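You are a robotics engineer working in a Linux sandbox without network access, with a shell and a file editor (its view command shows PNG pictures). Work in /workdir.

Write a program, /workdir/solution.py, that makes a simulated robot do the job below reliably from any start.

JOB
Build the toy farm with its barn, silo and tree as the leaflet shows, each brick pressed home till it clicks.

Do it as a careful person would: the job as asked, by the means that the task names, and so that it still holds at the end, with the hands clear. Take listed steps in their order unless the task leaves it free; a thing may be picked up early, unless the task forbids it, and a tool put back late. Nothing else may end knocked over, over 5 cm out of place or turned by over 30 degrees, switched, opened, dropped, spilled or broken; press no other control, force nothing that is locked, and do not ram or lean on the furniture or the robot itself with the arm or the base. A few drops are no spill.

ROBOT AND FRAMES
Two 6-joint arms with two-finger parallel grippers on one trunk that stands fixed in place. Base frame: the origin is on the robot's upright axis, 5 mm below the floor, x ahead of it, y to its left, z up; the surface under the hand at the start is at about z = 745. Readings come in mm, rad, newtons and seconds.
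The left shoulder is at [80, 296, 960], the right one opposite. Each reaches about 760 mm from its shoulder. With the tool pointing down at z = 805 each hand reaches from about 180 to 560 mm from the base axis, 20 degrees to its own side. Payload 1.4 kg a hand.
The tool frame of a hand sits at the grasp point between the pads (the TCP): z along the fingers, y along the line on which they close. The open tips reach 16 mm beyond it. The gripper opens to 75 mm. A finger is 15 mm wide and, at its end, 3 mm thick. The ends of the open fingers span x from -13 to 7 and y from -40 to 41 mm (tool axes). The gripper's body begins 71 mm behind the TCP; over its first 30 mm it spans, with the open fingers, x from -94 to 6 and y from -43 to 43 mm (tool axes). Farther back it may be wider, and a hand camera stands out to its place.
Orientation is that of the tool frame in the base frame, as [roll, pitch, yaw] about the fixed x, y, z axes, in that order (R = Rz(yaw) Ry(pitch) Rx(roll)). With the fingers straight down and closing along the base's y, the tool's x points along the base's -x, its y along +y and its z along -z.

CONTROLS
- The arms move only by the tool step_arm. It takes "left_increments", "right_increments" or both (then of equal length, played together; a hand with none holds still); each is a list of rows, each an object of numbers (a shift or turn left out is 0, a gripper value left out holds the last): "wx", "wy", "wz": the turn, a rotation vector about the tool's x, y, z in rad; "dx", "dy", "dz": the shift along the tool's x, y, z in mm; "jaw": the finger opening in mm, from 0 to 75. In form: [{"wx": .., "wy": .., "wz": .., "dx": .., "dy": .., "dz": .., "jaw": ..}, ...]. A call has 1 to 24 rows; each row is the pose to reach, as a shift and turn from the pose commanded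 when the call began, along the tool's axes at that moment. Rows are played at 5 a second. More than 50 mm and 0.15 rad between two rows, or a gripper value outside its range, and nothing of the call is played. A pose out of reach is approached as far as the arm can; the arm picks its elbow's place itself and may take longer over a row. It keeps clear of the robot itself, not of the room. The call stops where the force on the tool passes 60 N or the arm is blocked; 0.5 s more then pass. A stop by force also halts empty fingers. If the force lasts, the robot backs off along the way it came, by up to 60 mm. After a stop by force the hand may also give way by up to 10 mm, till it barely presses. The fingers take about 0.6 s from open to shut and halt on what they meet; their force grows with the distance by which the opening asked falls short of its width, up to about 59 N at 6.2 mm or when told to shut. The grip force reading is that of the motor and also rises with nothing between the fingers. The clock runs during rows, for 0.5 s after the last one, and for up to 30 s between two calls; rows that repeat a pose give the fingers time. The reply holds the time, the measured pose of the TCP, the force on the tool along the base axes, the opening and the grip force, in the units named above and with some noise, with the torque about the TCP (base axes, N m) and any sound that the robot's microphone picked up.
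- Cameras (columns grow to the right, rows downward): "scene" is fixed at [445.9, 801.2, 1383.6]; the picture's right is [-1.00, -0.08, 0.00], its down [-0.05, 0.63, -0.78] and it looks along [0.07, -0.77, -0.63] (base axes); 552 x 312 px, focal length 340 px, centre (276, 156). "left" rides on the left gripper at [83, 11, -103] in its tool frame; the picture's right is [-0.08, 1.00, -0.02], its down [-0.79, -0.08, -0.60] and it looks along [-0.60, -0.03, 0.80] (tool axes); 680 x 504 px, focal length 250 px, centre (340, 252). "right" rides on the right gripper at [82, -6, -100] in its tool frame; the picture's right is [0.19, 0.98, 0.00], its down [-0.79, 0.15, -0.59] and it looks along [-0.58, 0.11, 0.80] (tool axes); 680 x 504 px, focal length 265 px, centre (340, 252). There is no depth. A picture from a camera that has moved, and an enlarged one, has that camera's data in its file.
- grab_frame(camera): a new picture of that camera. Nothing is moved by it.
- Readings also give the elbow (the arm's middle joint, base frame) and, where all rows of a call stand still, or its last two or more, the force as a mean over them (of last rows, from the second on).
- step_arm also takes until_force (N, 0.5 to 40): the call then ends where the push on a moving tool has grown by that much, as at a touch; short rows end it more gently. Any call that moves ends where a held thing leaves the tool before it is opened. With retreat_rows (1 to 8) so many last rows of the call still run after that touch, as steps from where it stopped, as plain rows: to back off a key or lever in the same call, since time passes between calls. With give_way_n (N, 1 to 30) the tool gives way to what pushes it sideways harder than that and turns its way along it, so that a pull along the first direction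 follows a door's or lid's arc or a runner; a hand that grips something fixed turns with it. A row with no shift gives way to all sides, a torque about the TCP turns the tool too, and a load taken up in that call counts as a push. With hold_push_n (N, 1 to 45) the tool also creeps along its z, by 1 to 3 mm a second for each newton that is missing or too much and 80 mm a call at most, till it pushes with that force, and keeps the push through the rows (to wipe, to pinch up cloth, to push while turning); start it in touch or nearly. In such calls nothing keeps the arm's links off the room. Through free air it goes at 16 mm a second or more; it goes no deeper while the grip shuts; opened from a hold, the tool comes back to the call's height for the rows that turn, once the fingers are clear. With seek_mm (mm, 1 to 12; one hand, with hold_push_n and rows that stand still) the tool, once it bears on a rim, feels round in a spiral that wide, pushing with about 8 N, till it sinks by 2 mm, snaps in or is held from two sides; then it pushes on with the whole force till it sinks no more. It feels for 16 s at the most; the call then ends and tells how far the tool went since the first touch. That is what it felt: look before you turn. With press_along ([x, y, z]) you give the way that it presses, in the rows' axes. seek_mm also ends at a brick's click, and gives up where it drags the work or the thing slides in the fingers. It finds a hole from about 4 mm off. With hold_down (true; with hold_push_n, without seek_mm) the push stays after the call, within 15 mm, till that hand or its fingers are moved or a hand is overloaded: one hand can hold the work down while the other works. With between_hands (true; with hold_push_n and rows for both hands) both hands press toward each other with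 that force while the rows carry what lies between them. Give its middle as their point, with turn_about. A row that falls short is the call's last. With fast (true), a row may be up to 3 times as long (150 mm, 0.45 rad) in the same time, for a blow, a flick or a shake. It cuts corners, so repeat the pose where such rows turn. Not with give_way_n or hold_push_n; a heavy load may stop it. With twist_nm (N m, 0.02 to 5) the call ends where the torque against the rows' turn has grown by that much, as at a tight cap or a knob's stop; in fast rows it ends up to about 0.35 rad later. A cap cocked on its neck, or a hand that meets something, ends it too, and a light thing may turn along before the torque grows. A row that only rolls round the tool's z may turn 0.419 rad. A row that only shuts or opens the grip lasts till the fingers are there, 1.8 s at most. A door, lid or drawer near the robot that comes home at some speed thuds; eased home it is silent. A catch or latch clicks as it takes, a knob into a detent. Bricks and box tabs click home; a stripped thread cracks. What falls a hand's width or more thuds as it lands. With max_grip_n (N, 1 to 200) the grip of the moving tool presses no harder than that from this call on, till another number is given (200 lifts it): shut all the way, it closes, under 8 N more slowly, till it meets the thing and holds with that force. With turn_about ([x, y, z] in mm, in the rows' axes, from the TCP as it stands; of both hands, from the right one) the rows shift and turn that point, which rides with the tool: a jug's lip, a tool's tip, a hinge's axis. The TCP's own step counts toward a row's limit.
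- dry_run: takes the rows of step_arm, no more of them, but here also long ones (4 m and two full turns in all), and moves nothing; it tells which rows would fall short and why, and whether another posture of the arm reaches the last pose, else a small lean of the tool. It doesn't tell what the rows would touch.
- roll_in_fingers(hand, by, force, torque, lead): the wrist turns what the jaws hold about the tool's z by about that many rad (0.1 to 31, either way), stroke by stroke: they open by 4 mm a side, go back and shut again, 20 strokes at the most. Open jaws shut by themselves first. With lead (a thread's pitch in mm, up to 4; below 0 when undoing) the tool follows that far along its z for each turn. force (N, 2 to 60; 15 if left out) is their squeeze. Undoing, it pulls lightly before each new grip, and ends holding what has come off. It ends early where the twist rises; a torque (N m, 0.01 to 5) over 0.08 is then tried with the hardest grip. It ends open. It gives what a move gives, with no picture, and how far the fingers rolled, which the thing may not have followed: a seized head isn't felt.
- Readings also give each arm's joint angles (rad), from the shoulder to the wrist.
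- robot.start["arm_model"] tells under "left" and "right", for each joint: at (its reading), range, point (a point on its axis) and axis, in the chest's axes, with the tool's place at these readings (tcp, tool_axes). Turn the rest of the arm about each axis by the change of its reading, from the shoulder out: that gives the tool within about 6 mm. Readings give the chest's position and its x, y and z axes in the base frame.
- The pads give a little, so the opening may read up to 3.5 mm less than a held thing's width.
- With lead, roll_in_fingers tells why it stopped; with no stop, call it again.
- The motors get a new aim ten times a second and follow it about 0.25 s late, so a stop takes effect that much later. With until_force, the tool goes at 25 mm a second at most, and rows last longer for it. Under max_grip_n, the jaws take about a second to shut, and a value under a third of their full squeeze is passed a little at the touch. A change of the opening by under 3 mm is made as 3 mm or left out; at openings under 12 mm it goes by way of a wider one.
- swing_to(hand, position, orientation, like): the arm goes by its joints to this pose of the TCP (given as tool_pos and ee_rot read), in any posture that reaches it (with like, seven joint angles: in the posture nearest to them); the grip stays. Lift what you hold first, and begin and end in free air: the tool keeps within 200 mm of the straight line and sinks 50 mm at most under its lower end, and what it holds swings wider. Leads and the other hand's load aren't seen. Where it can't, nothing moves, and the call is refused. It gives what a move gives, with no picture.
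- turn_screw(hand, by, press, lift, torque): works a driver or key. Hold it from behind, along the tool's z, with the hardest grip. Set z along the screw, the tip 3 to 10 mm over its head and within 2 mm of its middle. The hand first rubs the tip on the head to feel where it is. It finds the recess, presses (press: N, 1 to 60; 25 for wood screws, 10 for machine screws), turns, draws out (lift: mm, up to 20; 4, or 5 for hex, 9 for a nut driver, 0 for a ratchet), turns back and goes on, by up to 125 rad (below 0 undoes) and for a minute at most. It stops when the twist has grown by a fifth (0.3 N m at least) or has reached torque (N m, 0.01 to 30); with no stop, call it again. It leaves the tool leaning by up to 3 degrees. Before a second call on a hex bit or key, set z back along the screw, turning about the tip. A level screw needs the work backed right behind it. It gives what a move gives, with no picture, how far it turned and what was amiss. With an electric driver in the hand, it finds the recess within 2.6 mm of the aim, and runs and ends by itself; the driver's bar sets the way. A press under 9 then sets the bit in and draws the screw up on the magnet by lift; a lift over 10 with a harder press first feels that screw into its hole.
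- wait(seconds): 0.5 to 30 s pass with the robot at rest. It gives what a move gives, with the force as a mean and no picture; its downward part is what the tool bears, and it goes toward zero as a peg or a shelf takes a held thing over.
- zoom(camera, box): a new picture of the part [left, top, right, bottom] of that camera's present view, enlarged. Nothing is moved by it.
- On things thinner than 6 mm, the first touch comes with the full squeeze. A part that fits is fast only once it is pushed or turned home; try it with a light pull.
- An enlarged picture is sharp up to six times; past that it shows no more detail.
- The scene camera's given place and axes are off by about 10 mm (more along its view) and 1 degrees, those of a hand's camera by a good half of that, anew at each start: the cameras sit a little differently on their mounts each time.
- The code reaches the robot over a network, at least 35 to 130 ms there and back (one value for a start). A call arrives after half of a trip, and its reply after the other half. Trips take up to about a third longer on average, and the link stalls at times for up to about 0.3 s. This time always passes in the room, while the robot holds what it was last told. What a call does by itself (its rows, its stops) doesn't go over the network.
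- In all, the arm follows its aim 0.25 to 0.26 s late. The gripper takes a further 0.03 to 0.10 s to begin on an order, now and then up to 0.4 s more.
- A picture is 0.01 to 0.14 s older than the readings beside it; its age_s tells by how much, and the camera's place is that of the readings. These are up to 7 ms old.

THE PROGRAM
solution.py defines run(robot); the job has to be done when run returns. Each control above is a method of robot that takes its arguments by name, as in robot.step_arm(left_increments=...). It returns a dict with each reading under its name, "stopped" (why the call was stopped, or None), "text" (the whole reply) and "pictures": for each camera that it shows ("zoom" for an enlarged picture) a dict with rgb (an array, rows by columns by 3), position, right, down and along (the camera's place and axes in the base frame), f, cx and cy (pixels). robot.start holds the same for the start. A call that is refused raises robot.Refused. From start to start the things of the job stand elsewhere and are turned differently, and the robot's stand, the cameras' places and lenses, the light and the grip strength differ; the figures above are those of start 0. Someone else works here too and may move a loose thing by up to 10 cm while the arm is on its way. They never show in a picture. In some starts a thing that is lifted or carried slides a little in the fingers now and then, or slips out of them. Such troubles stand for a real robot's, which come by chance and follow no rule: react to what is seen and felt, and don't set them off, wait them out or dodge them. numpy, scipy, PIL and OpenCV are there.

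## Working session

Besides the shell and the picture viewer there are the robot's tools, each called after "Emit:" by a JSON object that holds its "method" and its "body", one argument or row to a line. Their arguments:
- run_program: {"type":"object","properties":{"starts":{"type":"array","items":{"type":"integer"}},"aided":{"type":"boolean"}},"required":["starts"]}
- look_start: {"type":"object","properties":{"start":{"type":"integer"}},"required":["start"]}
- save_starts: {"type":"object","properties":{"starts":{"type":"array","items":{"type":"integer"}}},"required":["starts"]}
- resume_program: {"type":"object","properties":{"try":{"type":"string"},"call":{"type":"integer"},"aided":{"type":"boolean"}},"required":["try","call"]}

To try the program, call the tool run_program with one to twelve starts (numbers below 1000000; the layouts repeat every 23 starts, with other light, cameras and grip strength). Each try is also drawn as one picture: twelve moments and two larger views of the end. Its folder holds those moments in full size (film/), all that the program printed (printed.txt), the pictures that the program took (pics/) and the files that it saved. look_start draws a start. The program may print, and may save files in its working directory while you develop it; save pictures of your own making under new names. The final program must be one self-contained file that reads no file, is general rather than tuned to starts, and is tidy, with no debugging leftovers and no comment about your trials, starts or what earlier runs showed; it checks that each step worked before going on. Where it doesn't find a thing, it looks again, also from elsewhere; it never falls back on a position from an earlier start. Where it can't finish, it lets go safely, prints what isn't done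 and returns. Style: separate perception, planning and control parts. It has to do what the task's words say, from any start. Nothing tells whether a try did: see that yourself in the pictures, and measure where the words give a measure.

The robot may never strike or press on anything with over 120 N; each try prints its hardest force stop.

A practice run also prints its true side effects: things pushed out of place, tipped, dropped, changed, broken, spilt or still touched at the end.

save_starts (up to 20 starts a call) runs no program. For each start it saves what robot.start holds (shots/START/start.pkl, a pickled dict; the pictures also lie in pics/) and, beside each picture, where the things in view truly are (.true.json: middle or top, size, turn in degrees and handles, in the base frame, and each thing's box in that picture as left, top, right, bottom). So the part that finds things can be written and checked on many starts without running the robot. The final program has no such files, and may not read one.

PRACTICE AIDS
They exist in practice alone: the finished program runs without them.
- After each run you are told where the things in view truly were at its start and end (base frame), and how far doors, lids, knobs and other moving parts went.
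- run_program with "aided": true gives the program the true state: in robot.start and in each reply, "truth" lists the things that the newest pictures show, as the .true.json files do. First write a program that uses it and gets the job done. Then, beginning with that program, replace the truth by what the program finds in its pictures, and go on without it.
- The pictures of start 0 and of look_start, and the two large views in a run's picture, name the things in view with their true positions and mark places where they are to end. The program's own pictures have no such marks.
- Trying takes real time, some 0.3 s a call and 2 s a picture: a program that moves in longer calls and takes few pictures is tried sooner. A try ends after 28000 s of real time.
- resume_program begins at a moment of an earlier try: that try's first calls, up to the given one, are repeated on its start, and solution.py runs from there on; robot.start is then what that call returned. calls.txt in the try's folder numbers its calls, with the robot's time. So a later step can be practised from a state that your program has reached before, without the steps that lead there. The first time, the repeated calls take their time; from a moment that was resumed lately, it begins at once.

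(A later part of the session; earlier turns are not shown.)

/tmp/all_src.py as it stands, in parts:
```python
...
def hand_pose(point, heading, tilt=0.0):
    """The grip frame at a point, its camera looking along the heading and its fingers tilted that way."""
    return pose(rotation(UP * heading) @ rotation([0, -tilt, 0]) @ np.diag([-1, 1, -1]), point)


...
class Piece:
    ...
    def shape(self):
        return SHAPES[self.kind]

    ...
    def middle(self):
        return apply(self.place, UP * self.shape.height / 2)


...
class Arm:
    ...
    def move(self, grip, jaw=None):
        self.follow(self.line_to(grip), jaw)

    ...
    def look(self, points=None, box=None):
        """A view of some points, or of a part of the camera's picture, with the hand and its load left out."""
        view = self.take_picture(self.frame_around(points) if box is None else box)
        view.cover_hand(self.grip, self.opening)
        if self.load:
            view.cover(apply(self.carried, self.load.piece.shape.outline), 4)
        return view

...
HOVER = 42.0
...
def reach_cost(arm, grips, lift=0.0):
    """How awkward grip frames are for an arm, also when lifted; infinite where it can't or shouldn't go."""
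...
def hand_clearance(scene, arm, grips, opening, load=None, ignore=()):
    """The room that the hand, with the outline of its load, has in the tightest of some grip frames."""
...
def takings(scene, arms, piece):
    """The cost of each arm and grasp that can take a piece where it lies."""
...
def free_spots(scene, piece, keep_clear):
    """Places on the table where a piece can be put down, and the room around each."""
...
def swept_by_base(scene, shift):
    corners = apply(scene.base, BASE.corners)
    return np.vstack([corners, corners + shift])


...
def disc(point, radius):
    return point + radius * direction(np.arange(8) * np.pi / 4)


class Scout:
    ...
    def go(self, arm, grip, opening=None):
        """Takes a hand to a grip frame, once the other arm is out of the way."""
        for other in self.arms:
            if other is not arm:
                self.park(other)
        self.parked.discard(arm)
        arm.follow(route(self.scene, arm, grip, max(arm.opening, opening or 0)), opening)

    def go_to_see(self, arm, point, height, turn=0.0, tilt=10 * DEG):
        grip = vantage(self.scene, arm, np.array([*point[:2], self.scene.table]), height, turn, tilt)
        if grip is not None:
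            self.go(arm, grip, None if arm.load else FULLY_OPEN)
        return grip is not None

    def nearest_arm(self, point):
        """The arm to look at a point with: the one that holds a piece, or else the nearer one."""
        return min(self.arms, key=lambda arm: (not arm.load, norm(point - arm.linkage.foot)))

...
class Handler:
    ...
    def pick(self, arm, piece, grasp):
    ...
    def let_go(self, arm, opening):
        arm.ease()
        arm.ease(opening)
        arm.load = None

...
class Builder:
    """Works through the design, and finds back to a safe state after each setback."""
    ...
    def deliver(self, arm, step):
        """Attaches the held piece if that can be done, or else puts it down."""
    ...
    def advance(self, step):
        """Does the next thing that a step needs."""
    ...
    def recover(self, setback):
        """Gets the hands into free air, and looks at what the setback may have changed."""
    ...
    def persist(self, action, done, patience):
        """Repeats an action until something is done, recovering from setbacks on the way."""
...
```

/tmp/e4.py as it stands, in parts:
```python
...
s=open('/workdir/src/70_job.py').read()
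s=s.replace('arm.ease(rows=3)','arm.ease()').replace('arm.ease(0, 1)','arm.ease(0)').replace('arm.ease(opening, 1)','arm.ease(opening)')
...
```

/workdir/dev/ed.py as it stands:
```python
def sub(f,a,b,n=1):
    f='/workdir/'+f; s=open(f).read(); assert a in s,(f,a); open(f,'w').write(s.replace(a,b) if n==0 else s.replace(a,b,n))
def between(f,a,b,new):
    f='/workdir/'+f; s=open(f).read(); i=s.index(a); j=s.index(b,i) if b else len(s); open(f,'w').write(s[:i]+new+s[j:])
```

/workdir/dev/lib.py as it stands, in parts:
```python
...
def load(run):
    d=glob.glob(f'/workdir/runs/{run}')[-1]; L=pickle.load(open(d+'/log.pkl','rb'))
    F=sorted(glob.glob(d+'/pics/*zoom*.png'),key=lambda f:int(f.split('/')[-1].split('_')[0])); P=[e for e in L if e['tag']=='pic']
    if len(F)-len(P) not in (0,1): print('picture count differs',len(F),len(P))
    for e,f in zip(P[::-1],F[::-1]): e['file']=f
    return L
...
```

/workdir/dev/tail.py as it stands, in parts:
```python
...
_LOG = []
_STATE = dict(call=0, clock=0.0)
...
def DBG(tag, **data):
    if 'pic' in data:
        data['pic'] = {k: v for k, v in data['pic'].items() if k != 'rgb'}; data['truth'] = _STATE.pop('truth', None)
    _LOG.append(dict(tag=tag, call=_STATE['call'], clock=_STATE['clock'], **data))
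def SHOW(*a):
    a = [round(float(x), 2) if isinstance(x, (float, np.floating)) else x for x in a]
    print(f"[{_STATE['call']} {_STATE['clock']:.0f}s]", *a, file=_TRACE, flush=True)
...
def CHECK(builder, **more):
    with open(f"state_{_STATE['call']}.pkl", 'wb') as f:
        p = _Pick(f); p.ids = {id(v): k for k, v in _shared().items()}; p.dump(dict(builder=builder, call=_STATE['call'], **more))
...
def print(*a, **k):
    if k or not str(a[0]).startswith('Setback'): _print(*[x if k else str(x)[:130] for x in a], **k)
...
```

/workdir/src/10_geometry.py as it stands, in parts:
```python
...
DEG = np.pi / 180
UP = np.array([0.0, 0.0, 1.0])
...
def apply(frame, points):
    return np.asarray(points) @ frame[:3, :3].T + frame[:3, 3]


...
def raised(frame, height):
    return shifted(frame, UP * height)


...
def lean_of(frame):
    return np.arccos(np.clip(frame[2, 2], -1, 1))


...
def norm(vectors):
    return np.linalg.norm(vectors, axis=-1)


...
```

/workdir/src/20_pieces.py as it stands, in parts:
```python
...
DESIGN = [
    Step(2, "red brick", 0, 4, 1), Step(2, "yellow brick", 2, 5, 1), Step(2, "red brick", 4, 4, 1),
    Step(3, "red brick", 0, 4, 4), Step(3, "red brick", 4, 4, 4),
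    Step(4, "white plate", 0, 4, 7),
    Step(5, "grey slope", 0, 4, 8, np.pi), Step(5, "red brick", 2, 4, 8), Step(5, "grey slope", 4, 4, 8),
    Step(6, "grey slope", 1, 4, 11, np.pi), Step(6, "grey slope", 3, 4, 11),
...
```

```bash
cd /workdir && cat src/60_planning.py; sed -n 1,62p src/25_robot.py
```

```text
# ======================================================================================
# Planning
# ======================================================================================

LEAST_SPARE = 8.0
SHELF_FRONT = 150.0
TRUNK_ROOM = 300.0
EASY_FOLD = 2.42
GRASP_TILTS = np.array([8, 0, 16, -10, 24, 32, 39]) * DEG
STEEPEST_PRESS = 25 * DEG
HOVER = 42.0
SEAT_HOVER = 30.0
FINGER_ROOM = 18.0
RELEASE_ROOM = 8.0
EASY_REACH = 490.0
BETWEEN_ARMS = np.array([390.0, 0.0])
DRAG_HOVER = 25.0
STUD_GRIP = 3 * PITCH + 2 * STUD_RADIUS


@dataclass(eq=False)
class Grasp:
    """The grip frame in a piece's frame, and the piece's width between the fingers."""
    grip: np.ndarray
    width: float
    tilt: float
    cost: float

    def opening(self, room):
        return min(self.width + room, FULLY_OPEN)

    def fits(self, opening):
        return -3.5 < opening - self.width < 1.5

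    @property
    def hover(self):
        """From how high above the grasp the camera sees the piece steeply enough."""
        return HOVER + max(0.0, self.tilt / DEG - 20) * 1.5


def grasps_of(shape):
    """All the ways to take an upright piece by two of its sides."""
    grasps = []
    turn = {"round": 15, "slope": 180}.get(shape.form, 90)
    depths = [(11.0, 0.0), (8.0, 1.0)] if shape.height > PLATE_HEIGHT else [(4.6, 0.0)]
    for heading, tilt, (depth, cost) in itertools.product(np.arange(0, 360, turn) * DEG, GRASP_TILTS, depths):
        width = 2 * shape.half[int(abs(np.cos(heading)) > 0.7)]
        if width > FULLY_OPEN - 10 or (shape is ROUND and cost):
            continue
        along = (depth / 2) * np.tan(tilt) * (tilt > 0) - depth / 6
        tip = direction(heading) * along + UP * (shape.height - depth + FINGER_FRONT * abs(np.sin(tilt)))
        tip[0] -= 2.0 * (shape is SLOPE)
        cost += ((tilt - GRASP_TILTS[0]) / (14 * DEG)) ** 2 + 1.5 * (width > 50)
        grasps.append(Grasp(hand_pose(tip, heading, tilt), width, tilt, cost))
    return grasps


GRASPS = {shape: grasps_of(shape) for shape in set(SHAPES.values())}


def reach_cost(arm, grips, lift=0.0):
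    """How awkward grip frames are for an arm, also when lifted; infinite where it can't or shouldn't go."""
    cost = 0.0
    for frames in (grips, raised(grips, lift))[:1 + bool(np.any(lift))]:
        angles, spare = arm.calibration.reach(frames)
        tips, camera = frames[..., :2, 3], (frames @ arm.mount)[..., :2, 3]
        cramped = np.maximum((angles[..., 2] - EASY_FOLD) / 0.1, (TRUNK_ROOM - np.minimum(norm(tips), norm(camera) + 70)) / 25)
        strain = (20 / spare.clip(1)) ** 2 + cramped.clip(0) ** 2
        cost = np.maximum(cost, np.where((spare < LEAST_SPARE) | (camera[..., 0] < SHELF_FRONT), np.inf, strain))
    return cost + 0.15 * angles[..., 5] ** 2


def hand_clearance(scene, arm, grips, opening, load=None, ignore=()):
    """The room that the hand, with the outline of its load, has in the tightest of some grip frames."""
    points = hand_points(opening, arm.mount)
    points = points if load is None else np.vstack([points, load])
    margins = np.tile(0.7 + 0.04 * norm(points[:, [0, 2]]), len(grips))
    points = np.vstack([apply(grip, points) for grip in grips])
    if (points[:, 2] - 2 * margins).min() < scene.table - 5:
        return -1.0
    return scene.clearance(points, margins, ignore)


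def crowding_cost(scene, arm, grip, openings, ignore=()):
    """How tight it is for the hand to come straight down to a grip frame; infinite if it would touch."""
    grips = [raised(grip, height) for height in (0, 6, 14, 28)]
    room = min(hand_clearance(scene, arm, grips, opening, ignore=ignore) for opening in openings)
    return 4 / (room + 1) + mishap_cost(scene, grip) if room > 0 else np.inf


def mishap_cost(scene, grip):
    """Makes a new try differ from those that failed."""
    gaps = [pose_gap(grip, mishap) for mishap in scene.mishaps]
    return sum(3 * np.exp(-(norm(gap[:2]) / 40) ** 2 - (norm(gap[3:]) / (25 * DEG)) ** 2) for gap in gaps)


def sight_cost(scene, arm, shape, place, grasp):
    """How much of a grasped piece the farm hides from the hand's camera."""
    eye = (place @ grasp.grip @ arm.mount)[:3, 3]
    share = scene.behind_farm(apply(raised(place, STUD_HEIGHT), shape.skin * [0.9, 0.9, 1]), eye, studs=False).mean()
    return 8 * share ** 2 / (1.01 - share)


def route(scene, arm, goal, opening):
    """Joint angles that take the hand to a grip frame: up, across no higher than needed, and down."""
    load = arm.load and apply(arm.load.in_hand, arm.load.piece.shape.skin)
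    start, end = arm.angles, arm.calibration.angles(goal)
    count = int(max(np.abs(end - start).max() / 0.1, norm(goal[:3, 3] - arm.grip[:3, 3]) / 32)) + 2
    shares = np.linspace(0, 1, count + 1)
    shares = 0.6 * shares + 0.2 * (1 - np.cos(np.pi * shares))
    across = arm.calibration.grip(start + shares[:, None] * (end - start))
    heights = across[[0, -1], 2, 3]
    for level in heights.max() + np.array([0, 12, 25, 45, 70, 100, 140]):
        across[:, 2, 3] = level
        up, down = (np.linspace(0, height - level, int(np.ceil((level - height) / 25)) + 1) for height in heights)
        grips = [raised(across[0], z) for z in up[-2::-1]] + list(across[1:]) + [raised(across[-1], z) for z in down[1:]]
        path = arm.calibration.angles(np.array(grips))
        ends = arm.calibration.angles(across)
        swept = arm.calibration.grip(np.linspace(ends[:-1], ends[1:], 3, endpoint=False).reshape(-1, 6))
        if hand_clearance(scene, arm, swept, opening, load) > min(9, norm(goal[:2, 3] - arm.grip[:2, 3]) / 10):
            break
    return path


def vantage(scene, arm, point, height, turn=0.0, tilt=10 * DEG):
    """A grip frame from which the camera sees a point clear of the fingers, as like the one asked for as can be."""
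    away = point - arm.linkage.foot
    options = sorted(itertools.product(np.arange(-90, 91, 15) * DEG, np.arange(-20, 46, 5) * DEG),
                     key=lambda option: abs(option[0] - turn) + 2 * abs(option[1] - tilt))
    for turn, tilt in options:
        heading = np.arctan2(away[1], away[0]) + turn
        grip = hand_pose(point + height * (UP - direction(heading) * np.tan(tilt + 16 * DEG)), heading, tilt)
        grip = grip @ pose(None, -arm.mount[:3, 3])
        if np.isfinite(reach_cost(arm, grip)) and hand_clearance(scene, arm, [grip], FULLY_OPEN) > 10:
            return grip
    return None


def seats_of(step):
    """A step's seat, in each turn that leaves the piece looking the same."""
    return [step.seat @ flat_pose(0, 0, 0, yaw) for yaw in np.arange(0, 6.2, step.shape.period)]


def seatings(scene, arms, step):
    """For each arm and grasp that can press the step's piece home: the cost, and the seat in the plate's frame."""
    best = {}
    for arm, seat in itertools.product(arms, seats_of(step)):
        for grasp in GRASPS[step.shape]:
            grip = scene.base @ seat @ grasp.grip
            cost = 2 * reach_cost(arm, grip, SEAT_HOVER) + grasp.cost
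            if grasp.tilt < STEEPEST_PRESS and cost < best.get((arm, grasp), [np.inf])[0]:
                cost += crowding_cost(scene, arm, grip, (grasp.width, grasp.opening(RELEASE_ROOM)))
                cost += sight_cost(scene, arm, step.shape, scene.base @ seat, grasp)
                if cost < best.get((arm, grasp), [np.inf])[0]:
                    best[arm, grasp] = cost, seat
    return best


def press_points(shape):
    """Where the fingertips can press on a piece: its middle first."""
    if shape is SLOPE:
        return np.array([[-5.5, y, shape.top] for y in (0, -PITCH, PITCH)])
    length = np.eye(3)[shape.half.argmax()] * max(shape.half.max() - PITCH, PITCH / 2)
    return UP * shape.top + np.outer((0, -1, 1), length)


def plan_press(scene, arms, point):
    """An arm and a grip frame, in the plate's frame, that set the shut fingertips on a point of the farm, or None."""
    if scene.farm.distance(point + UP[None] * 3)[0] < 0:
        return None
    plans = []
    for arm, heading, tilt in itertools.product(arms, np.arange(4) * np.pi / 2, GRASP_TILTS):
        grip = hand_pose(point, heading, tilt) @ pose(None, -pressing_edge(tilt))
        hover = raised(scene.base @ grip, STUD_HEIGHT)
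        cost = reach_cost(arm, hover, SEAT_HOVER) + 10 * abs(tilt)
        cost += crowding_cost(scene, arm, hover, [0])
        if np.isfinite(cost):
            plans.append((cost, (arm, grip, pressing_edge(tilt))))
    return min(plans, key=lambda plan: plan[0])[1] if plans else None


def pressing_edge(tilt):
    """The point of the fingertips that bears on a level face."""
    return np.array([FINGER_FRONT * np.sign(tilt), 0, 0])


def takings(scene, arms, piece):
    """The cost of each arm and grasp that can take a piece where it lies."""
    costs = {}
    grasps = GRASPS[piece.shape]
    grips = piece.place @ np.array([grasp.grip for grasp in grasps])
    for arm in arms:
        reaches = reach_cost(arm, grips, np.array([[grasp.hover] for grasp in grasps]))
        for grasp, grip, cost in zip(grasps, grips, reaches):
            if np.isfinite(cost):
                cost += crowding_cost(scene, arm, grip, [grasp.opening(FINGER_ROOM)], [piece])
            if np.isfinite(cost):
                costs[arm, grasp] = cost + sight_cost(scene, arm, piece.shape, piece.place, grasp)
    return costs


def costs_of(seats):
    return {key: cost for key, (cost, _) in seats.items()}


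def plan_fetch(scene, arms, seats, pieces):
    """The best way to take one of the pieces straight to its seat: piece, arm, grasp and seat, or None."""
    plans = []
    for piece in pieces:
        for (arm, grasp), cost in takings(scene, arms, piece).items():
            if (arm, grasp) in seats:
                seat_cost, seat = seats[arm, grasp]
                plans.append((cost + seat_cost + norm(piece.middle - scene.base[:3, 3]) / 300, (piece, arm, grasp, seat)))
    return min(plans, key=lambda plan: plan[0])[1] if plans else None


def inside_by(outline, points):
    """How far points lie inside the hull of an outline, seen from above; below 0 they are outside."""
    sides = ConvexHull(outline[:, :2]).equations
    return -(points[..., :2] @ sides[:, :2].T + sides[:, 2]).max(-1)


def free_spots(scene, piece, keep_clear):
    """Places on the table where a piece can be put down, and the room around each."""
    low, high = scene.ground.min(0), scene.ground.max(0)
    spots = np.mgrid[low[0]:high[0]:18, low[1]:high[1]:18].reshape(2, -1).T
    room = -inside_by(keep_clear, spots) - 8
    for other in scene.pieces:
        if other is not piece:
            room = np.minimum(room, norm(spots - other.middle[:2]) - other.shape.radius)
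    room -= piece.shape.radius
    usable = (room > 8) & (inside_by(scene.ground, spots) > piece.shape.radius)
    return spots[usable], room[usable]


def plan_ferry(scene, piece, takes, onward, keep_clear):
    """One of the ways to take a piece, and where to put it for one of the onward ones: arm, grasp and place, or None.

    Failing that, the place is one that is easy to reach and near the middle between the arms.
    """
    takes = {key: cost + key[1].cost for key, cost in takes.items()}
    spots, room = free_spots(scene, piece, keep_clear)
    if not takes or not len(spots):
        return None
    yaws = np.arange(0, 2 * np.pi, np.pi / 6)
    places = np.array([pose(rotation(UP * yaw), np.c_[spots, np.full(len(spots), scene.table)]) for yaw in yaws])

    def costs_at_places(options):
        chosen = varied(options)
        return chosen, np.array([options[arm, grasp] + reach_cost(arm, raised(places @ grasp.grip, grasp.hover))
                                 for arm, grasp in chosen])

    choices, put = costs_at_places(takes)
    detour = 30 + norm(spots - BETWEEN_ARMS) / 20 + 100 * (norm(spots - piece.middle[:2]) < 40)
    again = np.minimum(costs_at_places(onward)[1].min(0), detour) if onward else 0
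    total = put + again + 40 / room + norm(spots - piece.middle[:2]) / 200
    least, plan = np.inf, None
    for index in np.argsort(total, axis=None)[:1500]:
        if total.flat[index] + 0.5 >= least:
            break
        choice, *where = np.unravel_index(index, total.shape)
        (arm, grasp), place = choices[choice], places[tuple(where)]
        cost = total.flat[index] + sight_cost(scene, arm, piece.shape, place, grasp)
        cost += crowding_cost(scene, arm, place @ grasp.grip, [grasp.opening(FINGER_ROOM)], [piece])
        if cost < least:
            least, plan = cost, (arm, grasp, place)
    SHOW('  ferry cost', least)  #DBG
    return plan


def varied(options, most=24):
    """The cheapest options and an even choice of the others."""
    ranked = sorted(options, key=options.get)
    return ranked[:most // 2] + ranked[most // 2::max(1, len(ranked) * 2 // most)]


def plan_drag(scene, arms, piece):
    """A way to draw a piece nearer under the shut fingers: the arm and its first and last grip frame, or None."""
    plans = []
    for arm in arms:
        away = (piece.middle - arm.linkage.foot) * [1, 1, 0]
        bearing = np.arctan2(away[1], away[0])
        tip = apply(piece.place, UP * piece.shape.top - [6 * (piece.shape is SLOPE), 0, 0]) + 4 * unit(away)
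        wanted = np.clip(norm(away) - EASY_REACH, 40, 200)
        for tilt, roll in itertools.product(np.arange(20, 66, 5) * DEG, np.array([-100, -70, 70, 100]) * DEG):
            first = hand_pose(tip + 2 * UP, bearing, tilt) @ flat_pose(0, 0, 0, roll)
            cost = reach_cost(arm, first, DRAG_HOVER) + 3 * tilt
            if np.isfinite(cost):
                plans += [(cost + abs(swerve) * 3 + (1 - share) * 8, arm, first, direction(bearing + swerve) * -wanted * share)
                          for swerve in np.arange(-60, 61, 15) * DEG for share in (1, 0.7, 0.4)]
    for _, arm, first, shift in sorted(plans, key=lambda plan: plan[0]):
        shifts = np.linspace(0, shift, int(norm(shift) / 10) + 2)
        trail = (apply(piece.place, piece.shape.skin) + shifts[2:, None]).reshape(-1, 3)
        if inside_by(scene.ground, piece.middle + shift) > 0 and scene.clearance(trail, np.full(len(trail), 6), [piece]) > 0:
            if hand_clearance(scene, arm, shifted(first, shifts), 0, ignore=[piece]) > 0:
                return arm, first, shifted(first, shift)
    return None


def plan_base_grip(scene, arms, shift):
    """An arm and a grip frame, in the plate's frame, that hold the plate by its studs all through a shift."""
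    plans = []
    for arm, heading, tilt in itertools.product(arms, np.arange(4) * np.pi / 2, GRASP_TILTS):
        for ahead, aside in itertools.product((-2.5, -1.5, -0.5, 0.5, 1.5), (-2, -1, 0, 1, 2)):
            point = (direction(heading) * ahead + direction(heading + np.pi / 2) * aside) * PITCH
            tip = point + direction(heading) * np.clip(8 * tilt, -3, 3) + UP * FINGER_FRONT * abs(np.sin(tilt))
            grip = hand_pose(tip + UP * BASE.height, heading, tilt)
            ends = shifted(scene.base @ grip, np.array([0 * shift, shift]))
            plans.append((reach_cost(arm, ends, HOVER).max() + norm(point) / 20 + 3 * abs(tilt), arm, grip))
    for cost, arm, grip in sorted(plans, key=lambda plan: plan[0]):
        grips = shifted(scene.base @ grip, np.linspace(0, shift, 12))
        if np.isfinite(cost) and hand_clearance(scene, arm, grips, STUD_GRIP + 4, ignore=[BASE]) > 0:
            return arm, grip
    return None


def plan_base_shift(scene, arms):
    """The shift of the base plate, as small as will do, after which the arms reach every seat with ease."""
    shifts = np.mgrid[-240:241:12, -240:241:12, :1].reshape(3, -1).T
    corners = apply(scene.base, BASE.corners)
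    shifts = shifts[inside_by(scene.ground, corners + shifts[:, None]).min(1) > -5]
    bases = shifted(scene.base, shifts)[:, None]
    cost = norm(shifts) / 120 + 1.0 * (norm(shifts) > 0)
    worst = np.zeros(len(shifts))
    for step in scene.to_build:
        grips = np.array([seat @ grasp.grip for seat in seats_of(step)[:1] for grasp in GRASPS[step.shape]
                          if grasp.cost < 0.5 and abs(grasp.grip[1, 1]) > (0.8 if step.shape is ROUND else 0.99)])
        easiest = np.min([reach_cost(arm, raised(bases @ grips, SEAT_HOVER)).min(1) for arm in arms], 0)
        worst = np.maximum(worst, easiest.clip(0, 50))
    cost += 2 * worst
    for index in np.argsort(cost)[:200]:
        cost[index] += 0.5 * len(pieces_in_way(scene, shifts[index])) - 100
    SHOW('base shift', shifts[cost.argmin()], 'worst', worst[cost.argmin()], 'unmoved', worst[norm(shifts) == 0])  #DBG
    return shifts[cost.argmin()]


def swept_by_base(scene, shift):
    corners = apply(scene.base, BASE.corners)
    return np.vstack([corners, corners + shift])


def pieces_in_way(scene, shift):
    if not norm(shift):
        return []
    swept = swept_by_base(scene, shift)
    return [piece for piece in scene.pieces if inside_by(swept, apply(piece.place, piece.shape.skin)).max() > -12]


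def away_from_neighbours(scene, step):
    """A level unit vector in the plate's frame that leads away from pieces right beside the seat, or zero."""
    beside = [step.seat[:3, 3] - other.seat[:3, 3] for other in scene.built]
    return unit(sum((gap * [1, 0, 0] for gap in beside if abs(gap[2]) < 1 and norm(gap) < 2.2 * PITCH), np.zeros(3)))


# ======================================================================================
# The robot's hands and arms
# ======================================================================================

# The grip frame has the tool's axes and lies midway between the ends of the fingers.
TIP_REACH = 16.0
TO_TOOL = pose(None, -UP * TIP_REACH)
FINGER_FRONT = 5.5
FINGER_SPLAY = 0.024
# Along a finger: the distance from its end, its width along -x, and its thickness.
FINGER_PROFILE = np.array([[0, 11.1, 2.8], [15, 26.1, 5.2], [25, 33.1, 6.6], [35, 43, 13], [50, 58, 23], [65, 95, 36]])


def finger_sections(opening, side):
    """The four corners of each cross-section of one finger, in the grip frame."""
    return np.array([[[FINGER_FRONT - a * width, side * (opening / 2 + FINGER_SPLAY * back + b * thickness), -back]
                      for a, b in ((0, 0), (0, 1), (1, 1), (1, 0))]
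                     for back, width, thickness in FINGER_PROFILE])


def hand_points(opening, mount):
    """Points all over the fingers, the gripper's body and the camera, in the grip frame."""
    shares = np.linspace(0, 1, 4, endpoint=False)[:, None, None, None]
    points = [list(itertools.product(np.linspace(-94, 8, 6), np.linspace(-45, 45, 5), (-85, -130, -190)))]
    for side in (-1, 1):
        sections = finger_sections(opening, side)
        sections = np.hstack([sections] + [a * sections[:, :2] + (1 - a) * sections[:, :1:-1] for a in (1 / 3, 2 / 3)])
        points.append((sections[:-1] + shares * np.diff(sections, axis=0)).reshape(-1, 3))
    points.append(apply(mount, list(itertools.product((-18, 0, 18), (-18, 0, 18), (0, -16, -32)))))
    return np.vstack(points)


def hand_pose(point, heading, tilt=0.0):
    """The grip frame at a point, its camera looking along the heading and its fingers tilted that way."""
    return pose(rotation(UP * heading) @ rotation([0, -tilt, 0]) @ np.diag([-1, 1, -1]), point)


JOINTS = [0, 1, 3, 4, 5, 6]
UPRIGHT = np.array([0, 0, 1, 1, 1, 0]) * np.pi / 2
LINKS_BEFORE = np.triu(np.ones((3, 6)), 2)


class Linkage:
    """An arm's geometry: a turning foot, three links in one plane, and a wrist that leans and rolls."""

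    def __init__(self, start, side):
        model = start["arm_model"][side]
        angles, self.limits, points, axes = (np.array(model[key])[JOINTS] for key in ("at", "range", "point", "axis"))
        frame = pose(np.array(start["chest axes"]).T, start["chest position"])
        for joint, change in enumerate(UPRIGHT - angles):
            turn = rotation(unit(axes[joint]) * change)
            frame = frame @ pose(turn, points[joint] - turn @ points[joint])
            points[joint], axes[joint] = apply(frame, points[joint]), frame[:3, :3] @ axes[joint]
        self.senses = np.sign(axes.sum(1))
        self.foot = points[0]
        wrist = points[4] = [points[5, 0], self.foot[1], points[4, 2]]
        # Within the arm's plane a place is a complex number: outward, and upward.
        in_plane = (points[1:5] - self.foot) @ [1, 0, 1j]
        self.shoulder, self.links = in_plane[0], np.diff(in_plane)
        grip = frame @ pose(np.array(model["tool_axes"]).T, model["tcp"]) @ pose(None, UP * TIP_REACH)
        self.hand = twist_pose(pose_twist(shifted(grip, -np.array(wrist))))
```

```bash
cd /workdir && cat dev/tail.py dev/lib.py dev/build.py; python - <<'E'
import json,glob
f=sorted(glob.glob('shots/0/pics/*scene*.true.json'))[0]
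d=json.load(open(f)); print(type(d), len(d)); print(json.dumps(d if not isinstance(d,list) else d[:2])[:900])
E
```

```text
# ---- development wrapper ----
import pickle as _pickle, traceback as _tb, time as _time
_LOG = []
_STATE = dict(call=0, clock=0.0)
_TRACE = open('trace.txt', 'w')
np.set_printoptions(suppress=True, linewidth=220, precision=1)
def DBG(tag, **data):
    if 'pic' in data:
        data['pic'] = {k: v for k, v in data['pic'].items() if k != 'rgb'}; data['truth'] = _STATE.pop('truth', None)
    _LOG.append(dict(tag=tag, call=_STATE['call'], clock=_STATE['clock'], **data))
def SHOW(*a):
    a = [round(float(x), 2) if isinstance(x, (float, np.floating)) else x for x in a]
    print(f"[{_STATE['call']} {_STATE['clock']:.0f}s]", *a, file=_TRACE, flush=True)
def TW(T):
    t = pose_twist(T) if np.ndim(T) == 2 else np.array(T)
    return np.r_[t[:3], t[3:] / DEG]
def _shared():
    d = {f'shape{k}': v for k, v in dict(SHAPES, base=BASE).items()}
    d.update({f'step{i}': v for i, v in enumerate(DESIGN)})
    d.update({f'grasp{k}{i}': g for k, v in SHAPES.items() for i, g in enumerate(GRASPS[v])})
    d.update({f'class{k}': v for k, v in globals().items() if isinstance(v, type) and v.__module__ == Arm.__module__})
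    return d
class _Pick(_pickle.Pickler):
    def persistent_id(s, o): return 'robot' if isinstance(o, _Proxy) else s.ids.get(id(o))
class _Unpick(_pickle.Unpickler):
    def persistent_load(s, k): return s.things[k]
def CHECK(builder, **more):
    with open(f"state_{_STATE['call']}.pkl", 'wb') as f:
        p = _Pick(f); p.ids = {id(v): k for k, v in _shared().items()}; p.dump(dict(builder=builder, call=_STATE['call'], **more))
def RESUME(robot):
    import io, base64, zlib
    u = _Unpick(io.BytesIO(zlib.decompress(base64.b64decode(_SAVED)))); u.things = dict(_shared(), robot=robot)
    d = u.load(); _STATE['call'] = d['call']
    return d
class _Proxy:
    def __init__(s, r): s._r = r; s.start = r.start; s.Refused = r.Refused
    def __getattr__(s, name):
        def call(**kw):
            r = getattr(s._r, name)(**kw)
            _STATE['call'] += 1; _STATE['clock'] = r.get('clock', _STATE['clock'])
            if r.get('truth'): _STATE['truth'] = r['truth']
            extra = [l for l in r['text'].split('\n') if not l.startswith(('left_', 'right_', 'clock', 'chest', 'left joints', 'right joints', 'stops so'))]
            if extra and not r.get('pictures'): SHOW('  TEXT', name, extra)
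            return r
        return call
_print = print
def print(*a, **k):
    if k or not str(a[0]).startswith('Setback'): _print(*[x if k else str(x)[:130] for x in a], **k)
_run = run
def run(robot):
    t = _time.time()
    try: _run(_Proxy(robot))
    except Exception:
        SHOW(_tb.format_exc()); _print('CRASH', _tb.format_exc()[-300:])
    finally:
        SHOW('real', _time.time() - t, 'cpu', _time.process_time())
        _pickle.dump(_LOG, open('log.pkl', 'wb'))
import glob,pickle,json,time,sys,os
_src=''.join(open(f).read() for f in sorted(glob.glob('/workdir/src/*.py')))
open('/tmp/all_src.py','w').write(_src)
def DBG(*a,**k): pass
def SHOW(*a,**k): pass
exec(compile(_src,'/tmp/all_src.py','exec'))
np.set_printoptions(suppress=True,linewidth=200,precision=2)
def camT(p): return pose(Rotation.from_matrix(np.stack([p['right'],p['down'],p['along']],1)).as_matrix(),p['position'])
def draw(im,view,edges,place,col=(0,255,0),s=1):
    e,px,n=view.trace(edges,place)
    for q in px: cv2.circle(im,tuple(np.round(((q+.5)*s-.5)*16).astype(int)),14 if s>1 else 9,col,-1,cv2.LINE_AA,4)
def grid(ims,cols):
    ims=list(ims)
    while len(ims)%cols: ims.append(ims[0]*0)
    return np.vstack([np.hstack(ims[i:i+cols]) for i in range(0,len(ims),cols)])
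def truth(s):
    th={}
    for c in ('scene','left','right'):
        for t in json.load(open(f'/workdir/shots/{s if s<40 else s%23}/pics/000_{c}.true.json'))['things']: th[(t['name'],tuple(t['centre']))]=t
    return list(th.values())
def load(run):
    d=glob.glob(f'/workdir/runs/{run}')[-1]; L=pickle.load(open(d+'/log.pkl','rb'))
    F=sorted(glob.glob(d+'/pics/*zoom*.png'),key=lambda f:int(f.split('/')[-1].split('_')[0])); P=[e for e in L if e['tag']=='pic']
    if len(F)-len(P) not in (0,1): print('picture count differs',len(F),len(P))
    for e,f in zip(P[::-1],F[::-1]): e['file']=f
    return L
def mkview(e,camera=None,grip=None):
    p=dict(e['pic'],rgb=cv2.imread(e['file'])[...,::-1]); v=View(p,e['camera']); v.cover_hand(e['grip'],e['opening']); v.bgr=cv2.imread(e['file'])
    if camera is not None: v.camera=camera
    return v
def TW(T):
    t = pose_twist(T) if np.ndim(T) == 2 else np.array(T)
    return np.r_[t[:3], t[3:] / DEG]
def state(run,call=None):
    d=glob.glob(f'/workdir/runs/{run}')[-1]
    fs={int(f.split('_')[-1][:-4]):f for f in glob.glob(d+'/state_*.pkl')}
    c=min(fs) if call is None else max(k for k in fs if k<=call)
    th={f'shape{k}': v for k, v in dict(SHAPES, base=BASE).items()}
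    th.update({f'step{i}': v for i, v in enumerate(DESIGN)})
    th.update({f'grasp{k}{i}': g for k, v in SHAPES.items() for i, g in enumerate(GRASPS[v])})
    th.update({f'class{k}': v for k, v in globals().items() if isinstance(v, type)}); th['robot']=None
    class U(pickle.Unpickler):
        def persistent_load(s,k): return th[k]
    return U(open(fs[c],'rb')).load()['builder']
"""build.py [final | exp/file.py | runs/x/state_N.pkl ...]: concatenates src/ into solution.py"""
import glob,sys,base64,zlib
src=''.join(open(f).read() for f in sorted(glob.glob('/workdir/src/*.py')))
if sys.argv[1:]==['final']:
    src=''.join(l for l in src.splitlines(True) if not l.rstrip().endswith('#DBG')).rstrip()+'\n'
else:
    for f in sys.argv[1:]: src+=('_SAVED=%r\n'%base64.b64encode(zlib.compress(open(f,'rb').read()))) if f.endswith('.pkl') else open(f).read()
    src+=open('/workdir/dev/tail.py').read()
compile(src,'solution.py','exec'); open('/workdir/solution.py','w').write(src); print(len(src.splitlines()),'lines')
<class 'dict'> 2
{"time_s": 0.0, "things": [{"name": "beige base plate", "centre": [435.0, -43.0, 750.0], "size": [160.0, 128.0, 11.0], "yaw": -92.0, "tilt": 0, "foot_top_z": [745.0, 755.0], "box": [281, 133, 326, 170]}, {"name": "red two-by-three brick", "centre": [489.0, -287.0, 757.0], "size": [48.0, 32.0, 23.0], "yaw": -50.0, "tilt": 0, "foot_top_z": [745.0, 768.0], "box": [285, 102, 299, 114]}, {"name": "red two-by-three brick", "centre": [353.0, -398.0, 757.0], "size": [48.0, 32.0, 23.0], "yaw": -148.0, "tilt": 0, "foot_top_z": [745.0, 768.0], "box": [321, 90, 336, 101]}, {"name": "yellow two-by-two brick", "centre": [393.0, -178.0, 757.0], "size": [32.0, 32.0, 23.0], "yaw": 121.0, "tilt": 0, "foot_top_z": [745.0, 768.0], "box": [312, 120, 325, 131]}, {"name":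 "red two-by-three brick", "centre": [484.0, -177.0, 757.0], "size": [48.0, 32.0, 23.0], "yaw": 43.0, "tilt": 0, "foot_top_z": [745.0, 768.0]
```

```bash
cd /workdir && python - <<'E'
import pickle,glob
L=pickle.load(open(glob.glob('runs/021_start51/log.pkl')[0],'rb'))
P=[e for e in L if e['tag']=='pic' and e.get('truth')]
print(len(P)); t=P[30]['truth']; print(type(t), str(t)[:500])
names=set()
for e in P:
    t=e['truth']
    for x in (t if isinstance(t,list) else t['things']): names.add(x['name'])
print(names)
E
cat > exp/drop.py <<'E'

def run(robot):
    b = Builder(robot); scene, scout, h = b.scene, b.scout, b.handler
    rng = np.random.default_rng(int(abs(sum(robot.start['left_tool_pos']) * 10 + sum(robot.start['pictures']['scene']['position']) * 10)))
    k = int(rng.choice([1, 3, 5, 6]))
    b.persist(scout.calibrate, lambda: scene.base is not None, 4)
    for step in DESIGN[:k]:
        b.persist(lambda: b.advance(step), lambda: step in scene.built and h.all_home, 16)
    names = {'red brick': 'red two', 'yellow brick': 'yellow', 'white plate': 'white three', 'grey slope': 'grey two', 'white tile': 'white two',
             'green beam': 'green two-by-four', 'green brick': 'green two-by-two'}
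    strays, on_farm, tried = [], 0, []
    for _ in range(22):
        try:
            todo = [p for p in scene.pieces if p not in tried and all(norm(p.middle[:2] - s[:2]) > 75 for s in strays)]
            if not todo: break
            piece = todo[rng.integers(len(todo))]; tried.append(piece)
            takes = {key: c + key[1].cost for key, c in takings(scene, b.arms, piece).items()}
            if not takes: continue
            arm, grasp = min(takes, key=takes.get)
            h.pick(arm, piece, grasp)
            spots, room = free_spots(scene, piece, swept_by_base(scene, 0))
            farm = on_farm < 5 and rng.random() < 0.5
            on_farm += farm
            for n in range(600):
                if farm and n < 300: spot = apply(scene.base, [rng.uniform(-90, 90), rng.uniform(-74, 74), 0])[:2]
                else: spot = spots[rng.integers(len(spots))]
                if spot[0] < 340 or any(norm(spot - s[:2]) < 55 for s in strays): continue
                away = spot - arm.linkage.foot[:2]
                grip = hand_pose([*spot, scene.table + rng.uniform(50, 110)], np.arctan2(away[1], away[0]) + rng.uniform(-1.2, 1.2), rng.uniform(-45, 65) * DEG)
                load = apply(arm.load.in_hand, piece.shape.skin)
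                if np.isfinite(reach_cost(arm, grip, 40)) and hand_clearance(scene, arm, [grip], 75, load) > 8: break
            scout.go(arm, raised(grip, 40)); arm.move(grip)
            drop = arm.carried
            h.let_go(arm, 75)
            robot.wait(seconds=2)
            arm.move(raised(arm.grip, HOVER))
            spot = np.r_[drop[:2, 3], scene.table]
            arm = scout.nearest_arm(spot)
            if not (scout.go_to_see(arm, spot, 240) or scout.go_to_see(arm, spot, 290)): continue
            arm.look(disc(spot, 150))
            first = _STATE['call']
            t = _LOG[-1]['truth'] or []
            known = strays + [p.middle for p in scene.pieces if p.kind == piece.kind] + [apply(scene.base @ s.seat, UP * s.shape.top / 2) for s in scene.built]
            things = [x for x in t if x['name'].startswith(names.get(piece.kind, piece.kind)) and all(norm(np.array(x['centre']) - q) > 9 for q in known)]
            thing = min(things, key=lambda x: norm(np.array(x['centre']) - spot)) if things else None
            calls = [first]
            if thing:
                c = np.array(thing['centre']); strays.append(c)
                arm = scout.nearest_arm(c)
                for turn in (0.6, -0.6):
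                    if scout.go_to_see(arm, c, 190, turn):
                        arm.look(disc(c, 60)); calls.append(_STATE['call'])
            DBG('drop', kind=piece.kind, drop=drop, thing=thing, calls=calls, base=scene.base, table=scene.table, built=len(scene.built),
                pieces=[(p.kind, p.place) for p in scene.pieces], strays=list(strays), ground=scene.ground)
            SHOW('DROP', piece.kind, drop[:3, 3], lean_of(drop) / DEG, thing)
            CHECK(b)
        except Setback as setback:
            SHOW('SETBACK', setback)
            try:
                b.recover(setback)
                for arm in b.arms:
                    if arm.load: b.deliver(arm, DESIGN[0])
            except Setback: pass
E
python dev/build.py exp/drop.py
```

```text
243
<class 'list'> [{'name': 'beige base plate', 'centre': [475.0, -15.0, 755.0], 'size': [160.0, 128.0, 11.0], 'yaw': -157.0, 'tilt': 0, 'foot_top_z': [749.0, 760.0]}, {'name': 'red two-by-three brick', 'centre': [582.0, 280.0, 761.0], 'size': [48.0, 32.0, 23.0], 'yaw': -117.0, 'tilt': 0, 'foot_top_z': [749.0, 773.0]}, {'name': 'red two-by-three brick', 'centre': [619.0, -82.0, 761.0], 'size': [48.0, 32.0, 23.0], 'yaw': 163.0, 'tilt': 0, 'foot_top_z': [749.0, 773.0]}, {'name': 'yellow two-by-two brick', 'centre':
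{'blue round brick', 'yellow two-by-two brick', 'red two-by-three brick', 'grey two-by-three sloped brick', 'beige base plate', 'white three-by-six building plate', 'white round brick', 'white two-by-three building tile'}
2496 lines
```

```bash
cd /workdir && python - <<'E'
import pickle,glob
L=pickle.load(open(glob.glob('runs/021_start51/log.pkl')[0],'rb'))
P=[e for e in L if e['tag']=='pic' and e.get('truth')]
for e in P[::40]+P[-1:]:
    print(e['call'],len(e['truth']),[ (x['name'][:9],[int(c) for c in x['centre']]) for x in e['truth'][-3:]])
E
```

```text
6 16 [('blue roun', [637, -160, 761]), ('white rou', [398, 141, 761]), ('blue roun', [489, -189, 761])]
74 16 [('blue roun', [637, -160, 761]), ('white rou', [398, 141, 761]), ('blue roun', [489, -189, 761])]
227 16 [('blue roun', [637, -160, 761]), ('white rou', [398, 141, 761]), ('blue roun', [489, -189, 761])]
416 16 [('blue roun', [637, -160, 761]), ('white rou', [398, 141, 761]), ('blue roun', [489, -189, 761])]
600 16 [('blue roun', [637, -160, 761]), ('white rou', [398, 141, 761]), ('blue roun', [489, -189, 761])]
787 16 [('blue roun', [433, -274, 761]), ('white rou', [398, 141, 761]), ('blue roun', [426, -157, 767])]
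960 16 [('blue roun', [423, -156, 806]), ('white rou', [423, -156, 825]), ('blue roun', [423, -156, 767])]
972 16 [('blue roun', [423, -156, 806]), ('white rou', [423, -156, 825]), ('blue roun', [423, -156, 767])]
```

```bash
cd /workdir && python - <<'E'
import sys; sys.path.insert(0,'dev')
from ed import *
sub('exp/drop.py',"""            if thing:
                c = np.array(thing['centre']); strays.append(c)
""","""            if True:
                c = np.array(thing['centre']) if thing else spot; strays.append(c)
""")
sub('exp/drop.py',"arm.look(disc(c, 60))","arm.look(disc(c, 60 if thing else 85))")
sub('exp/drop.py',"piece = todo[rng.integers(len(todo))]; tried.append(piece)","piece = min(todo, key=lambda p: rng.random() + sum(q.kind == p.kind for q in tried) - (p.kind == 'brown round')); tried.append(piece)")
E
python dev/build.py exp/drop.py
```

```text
2496 lines
```

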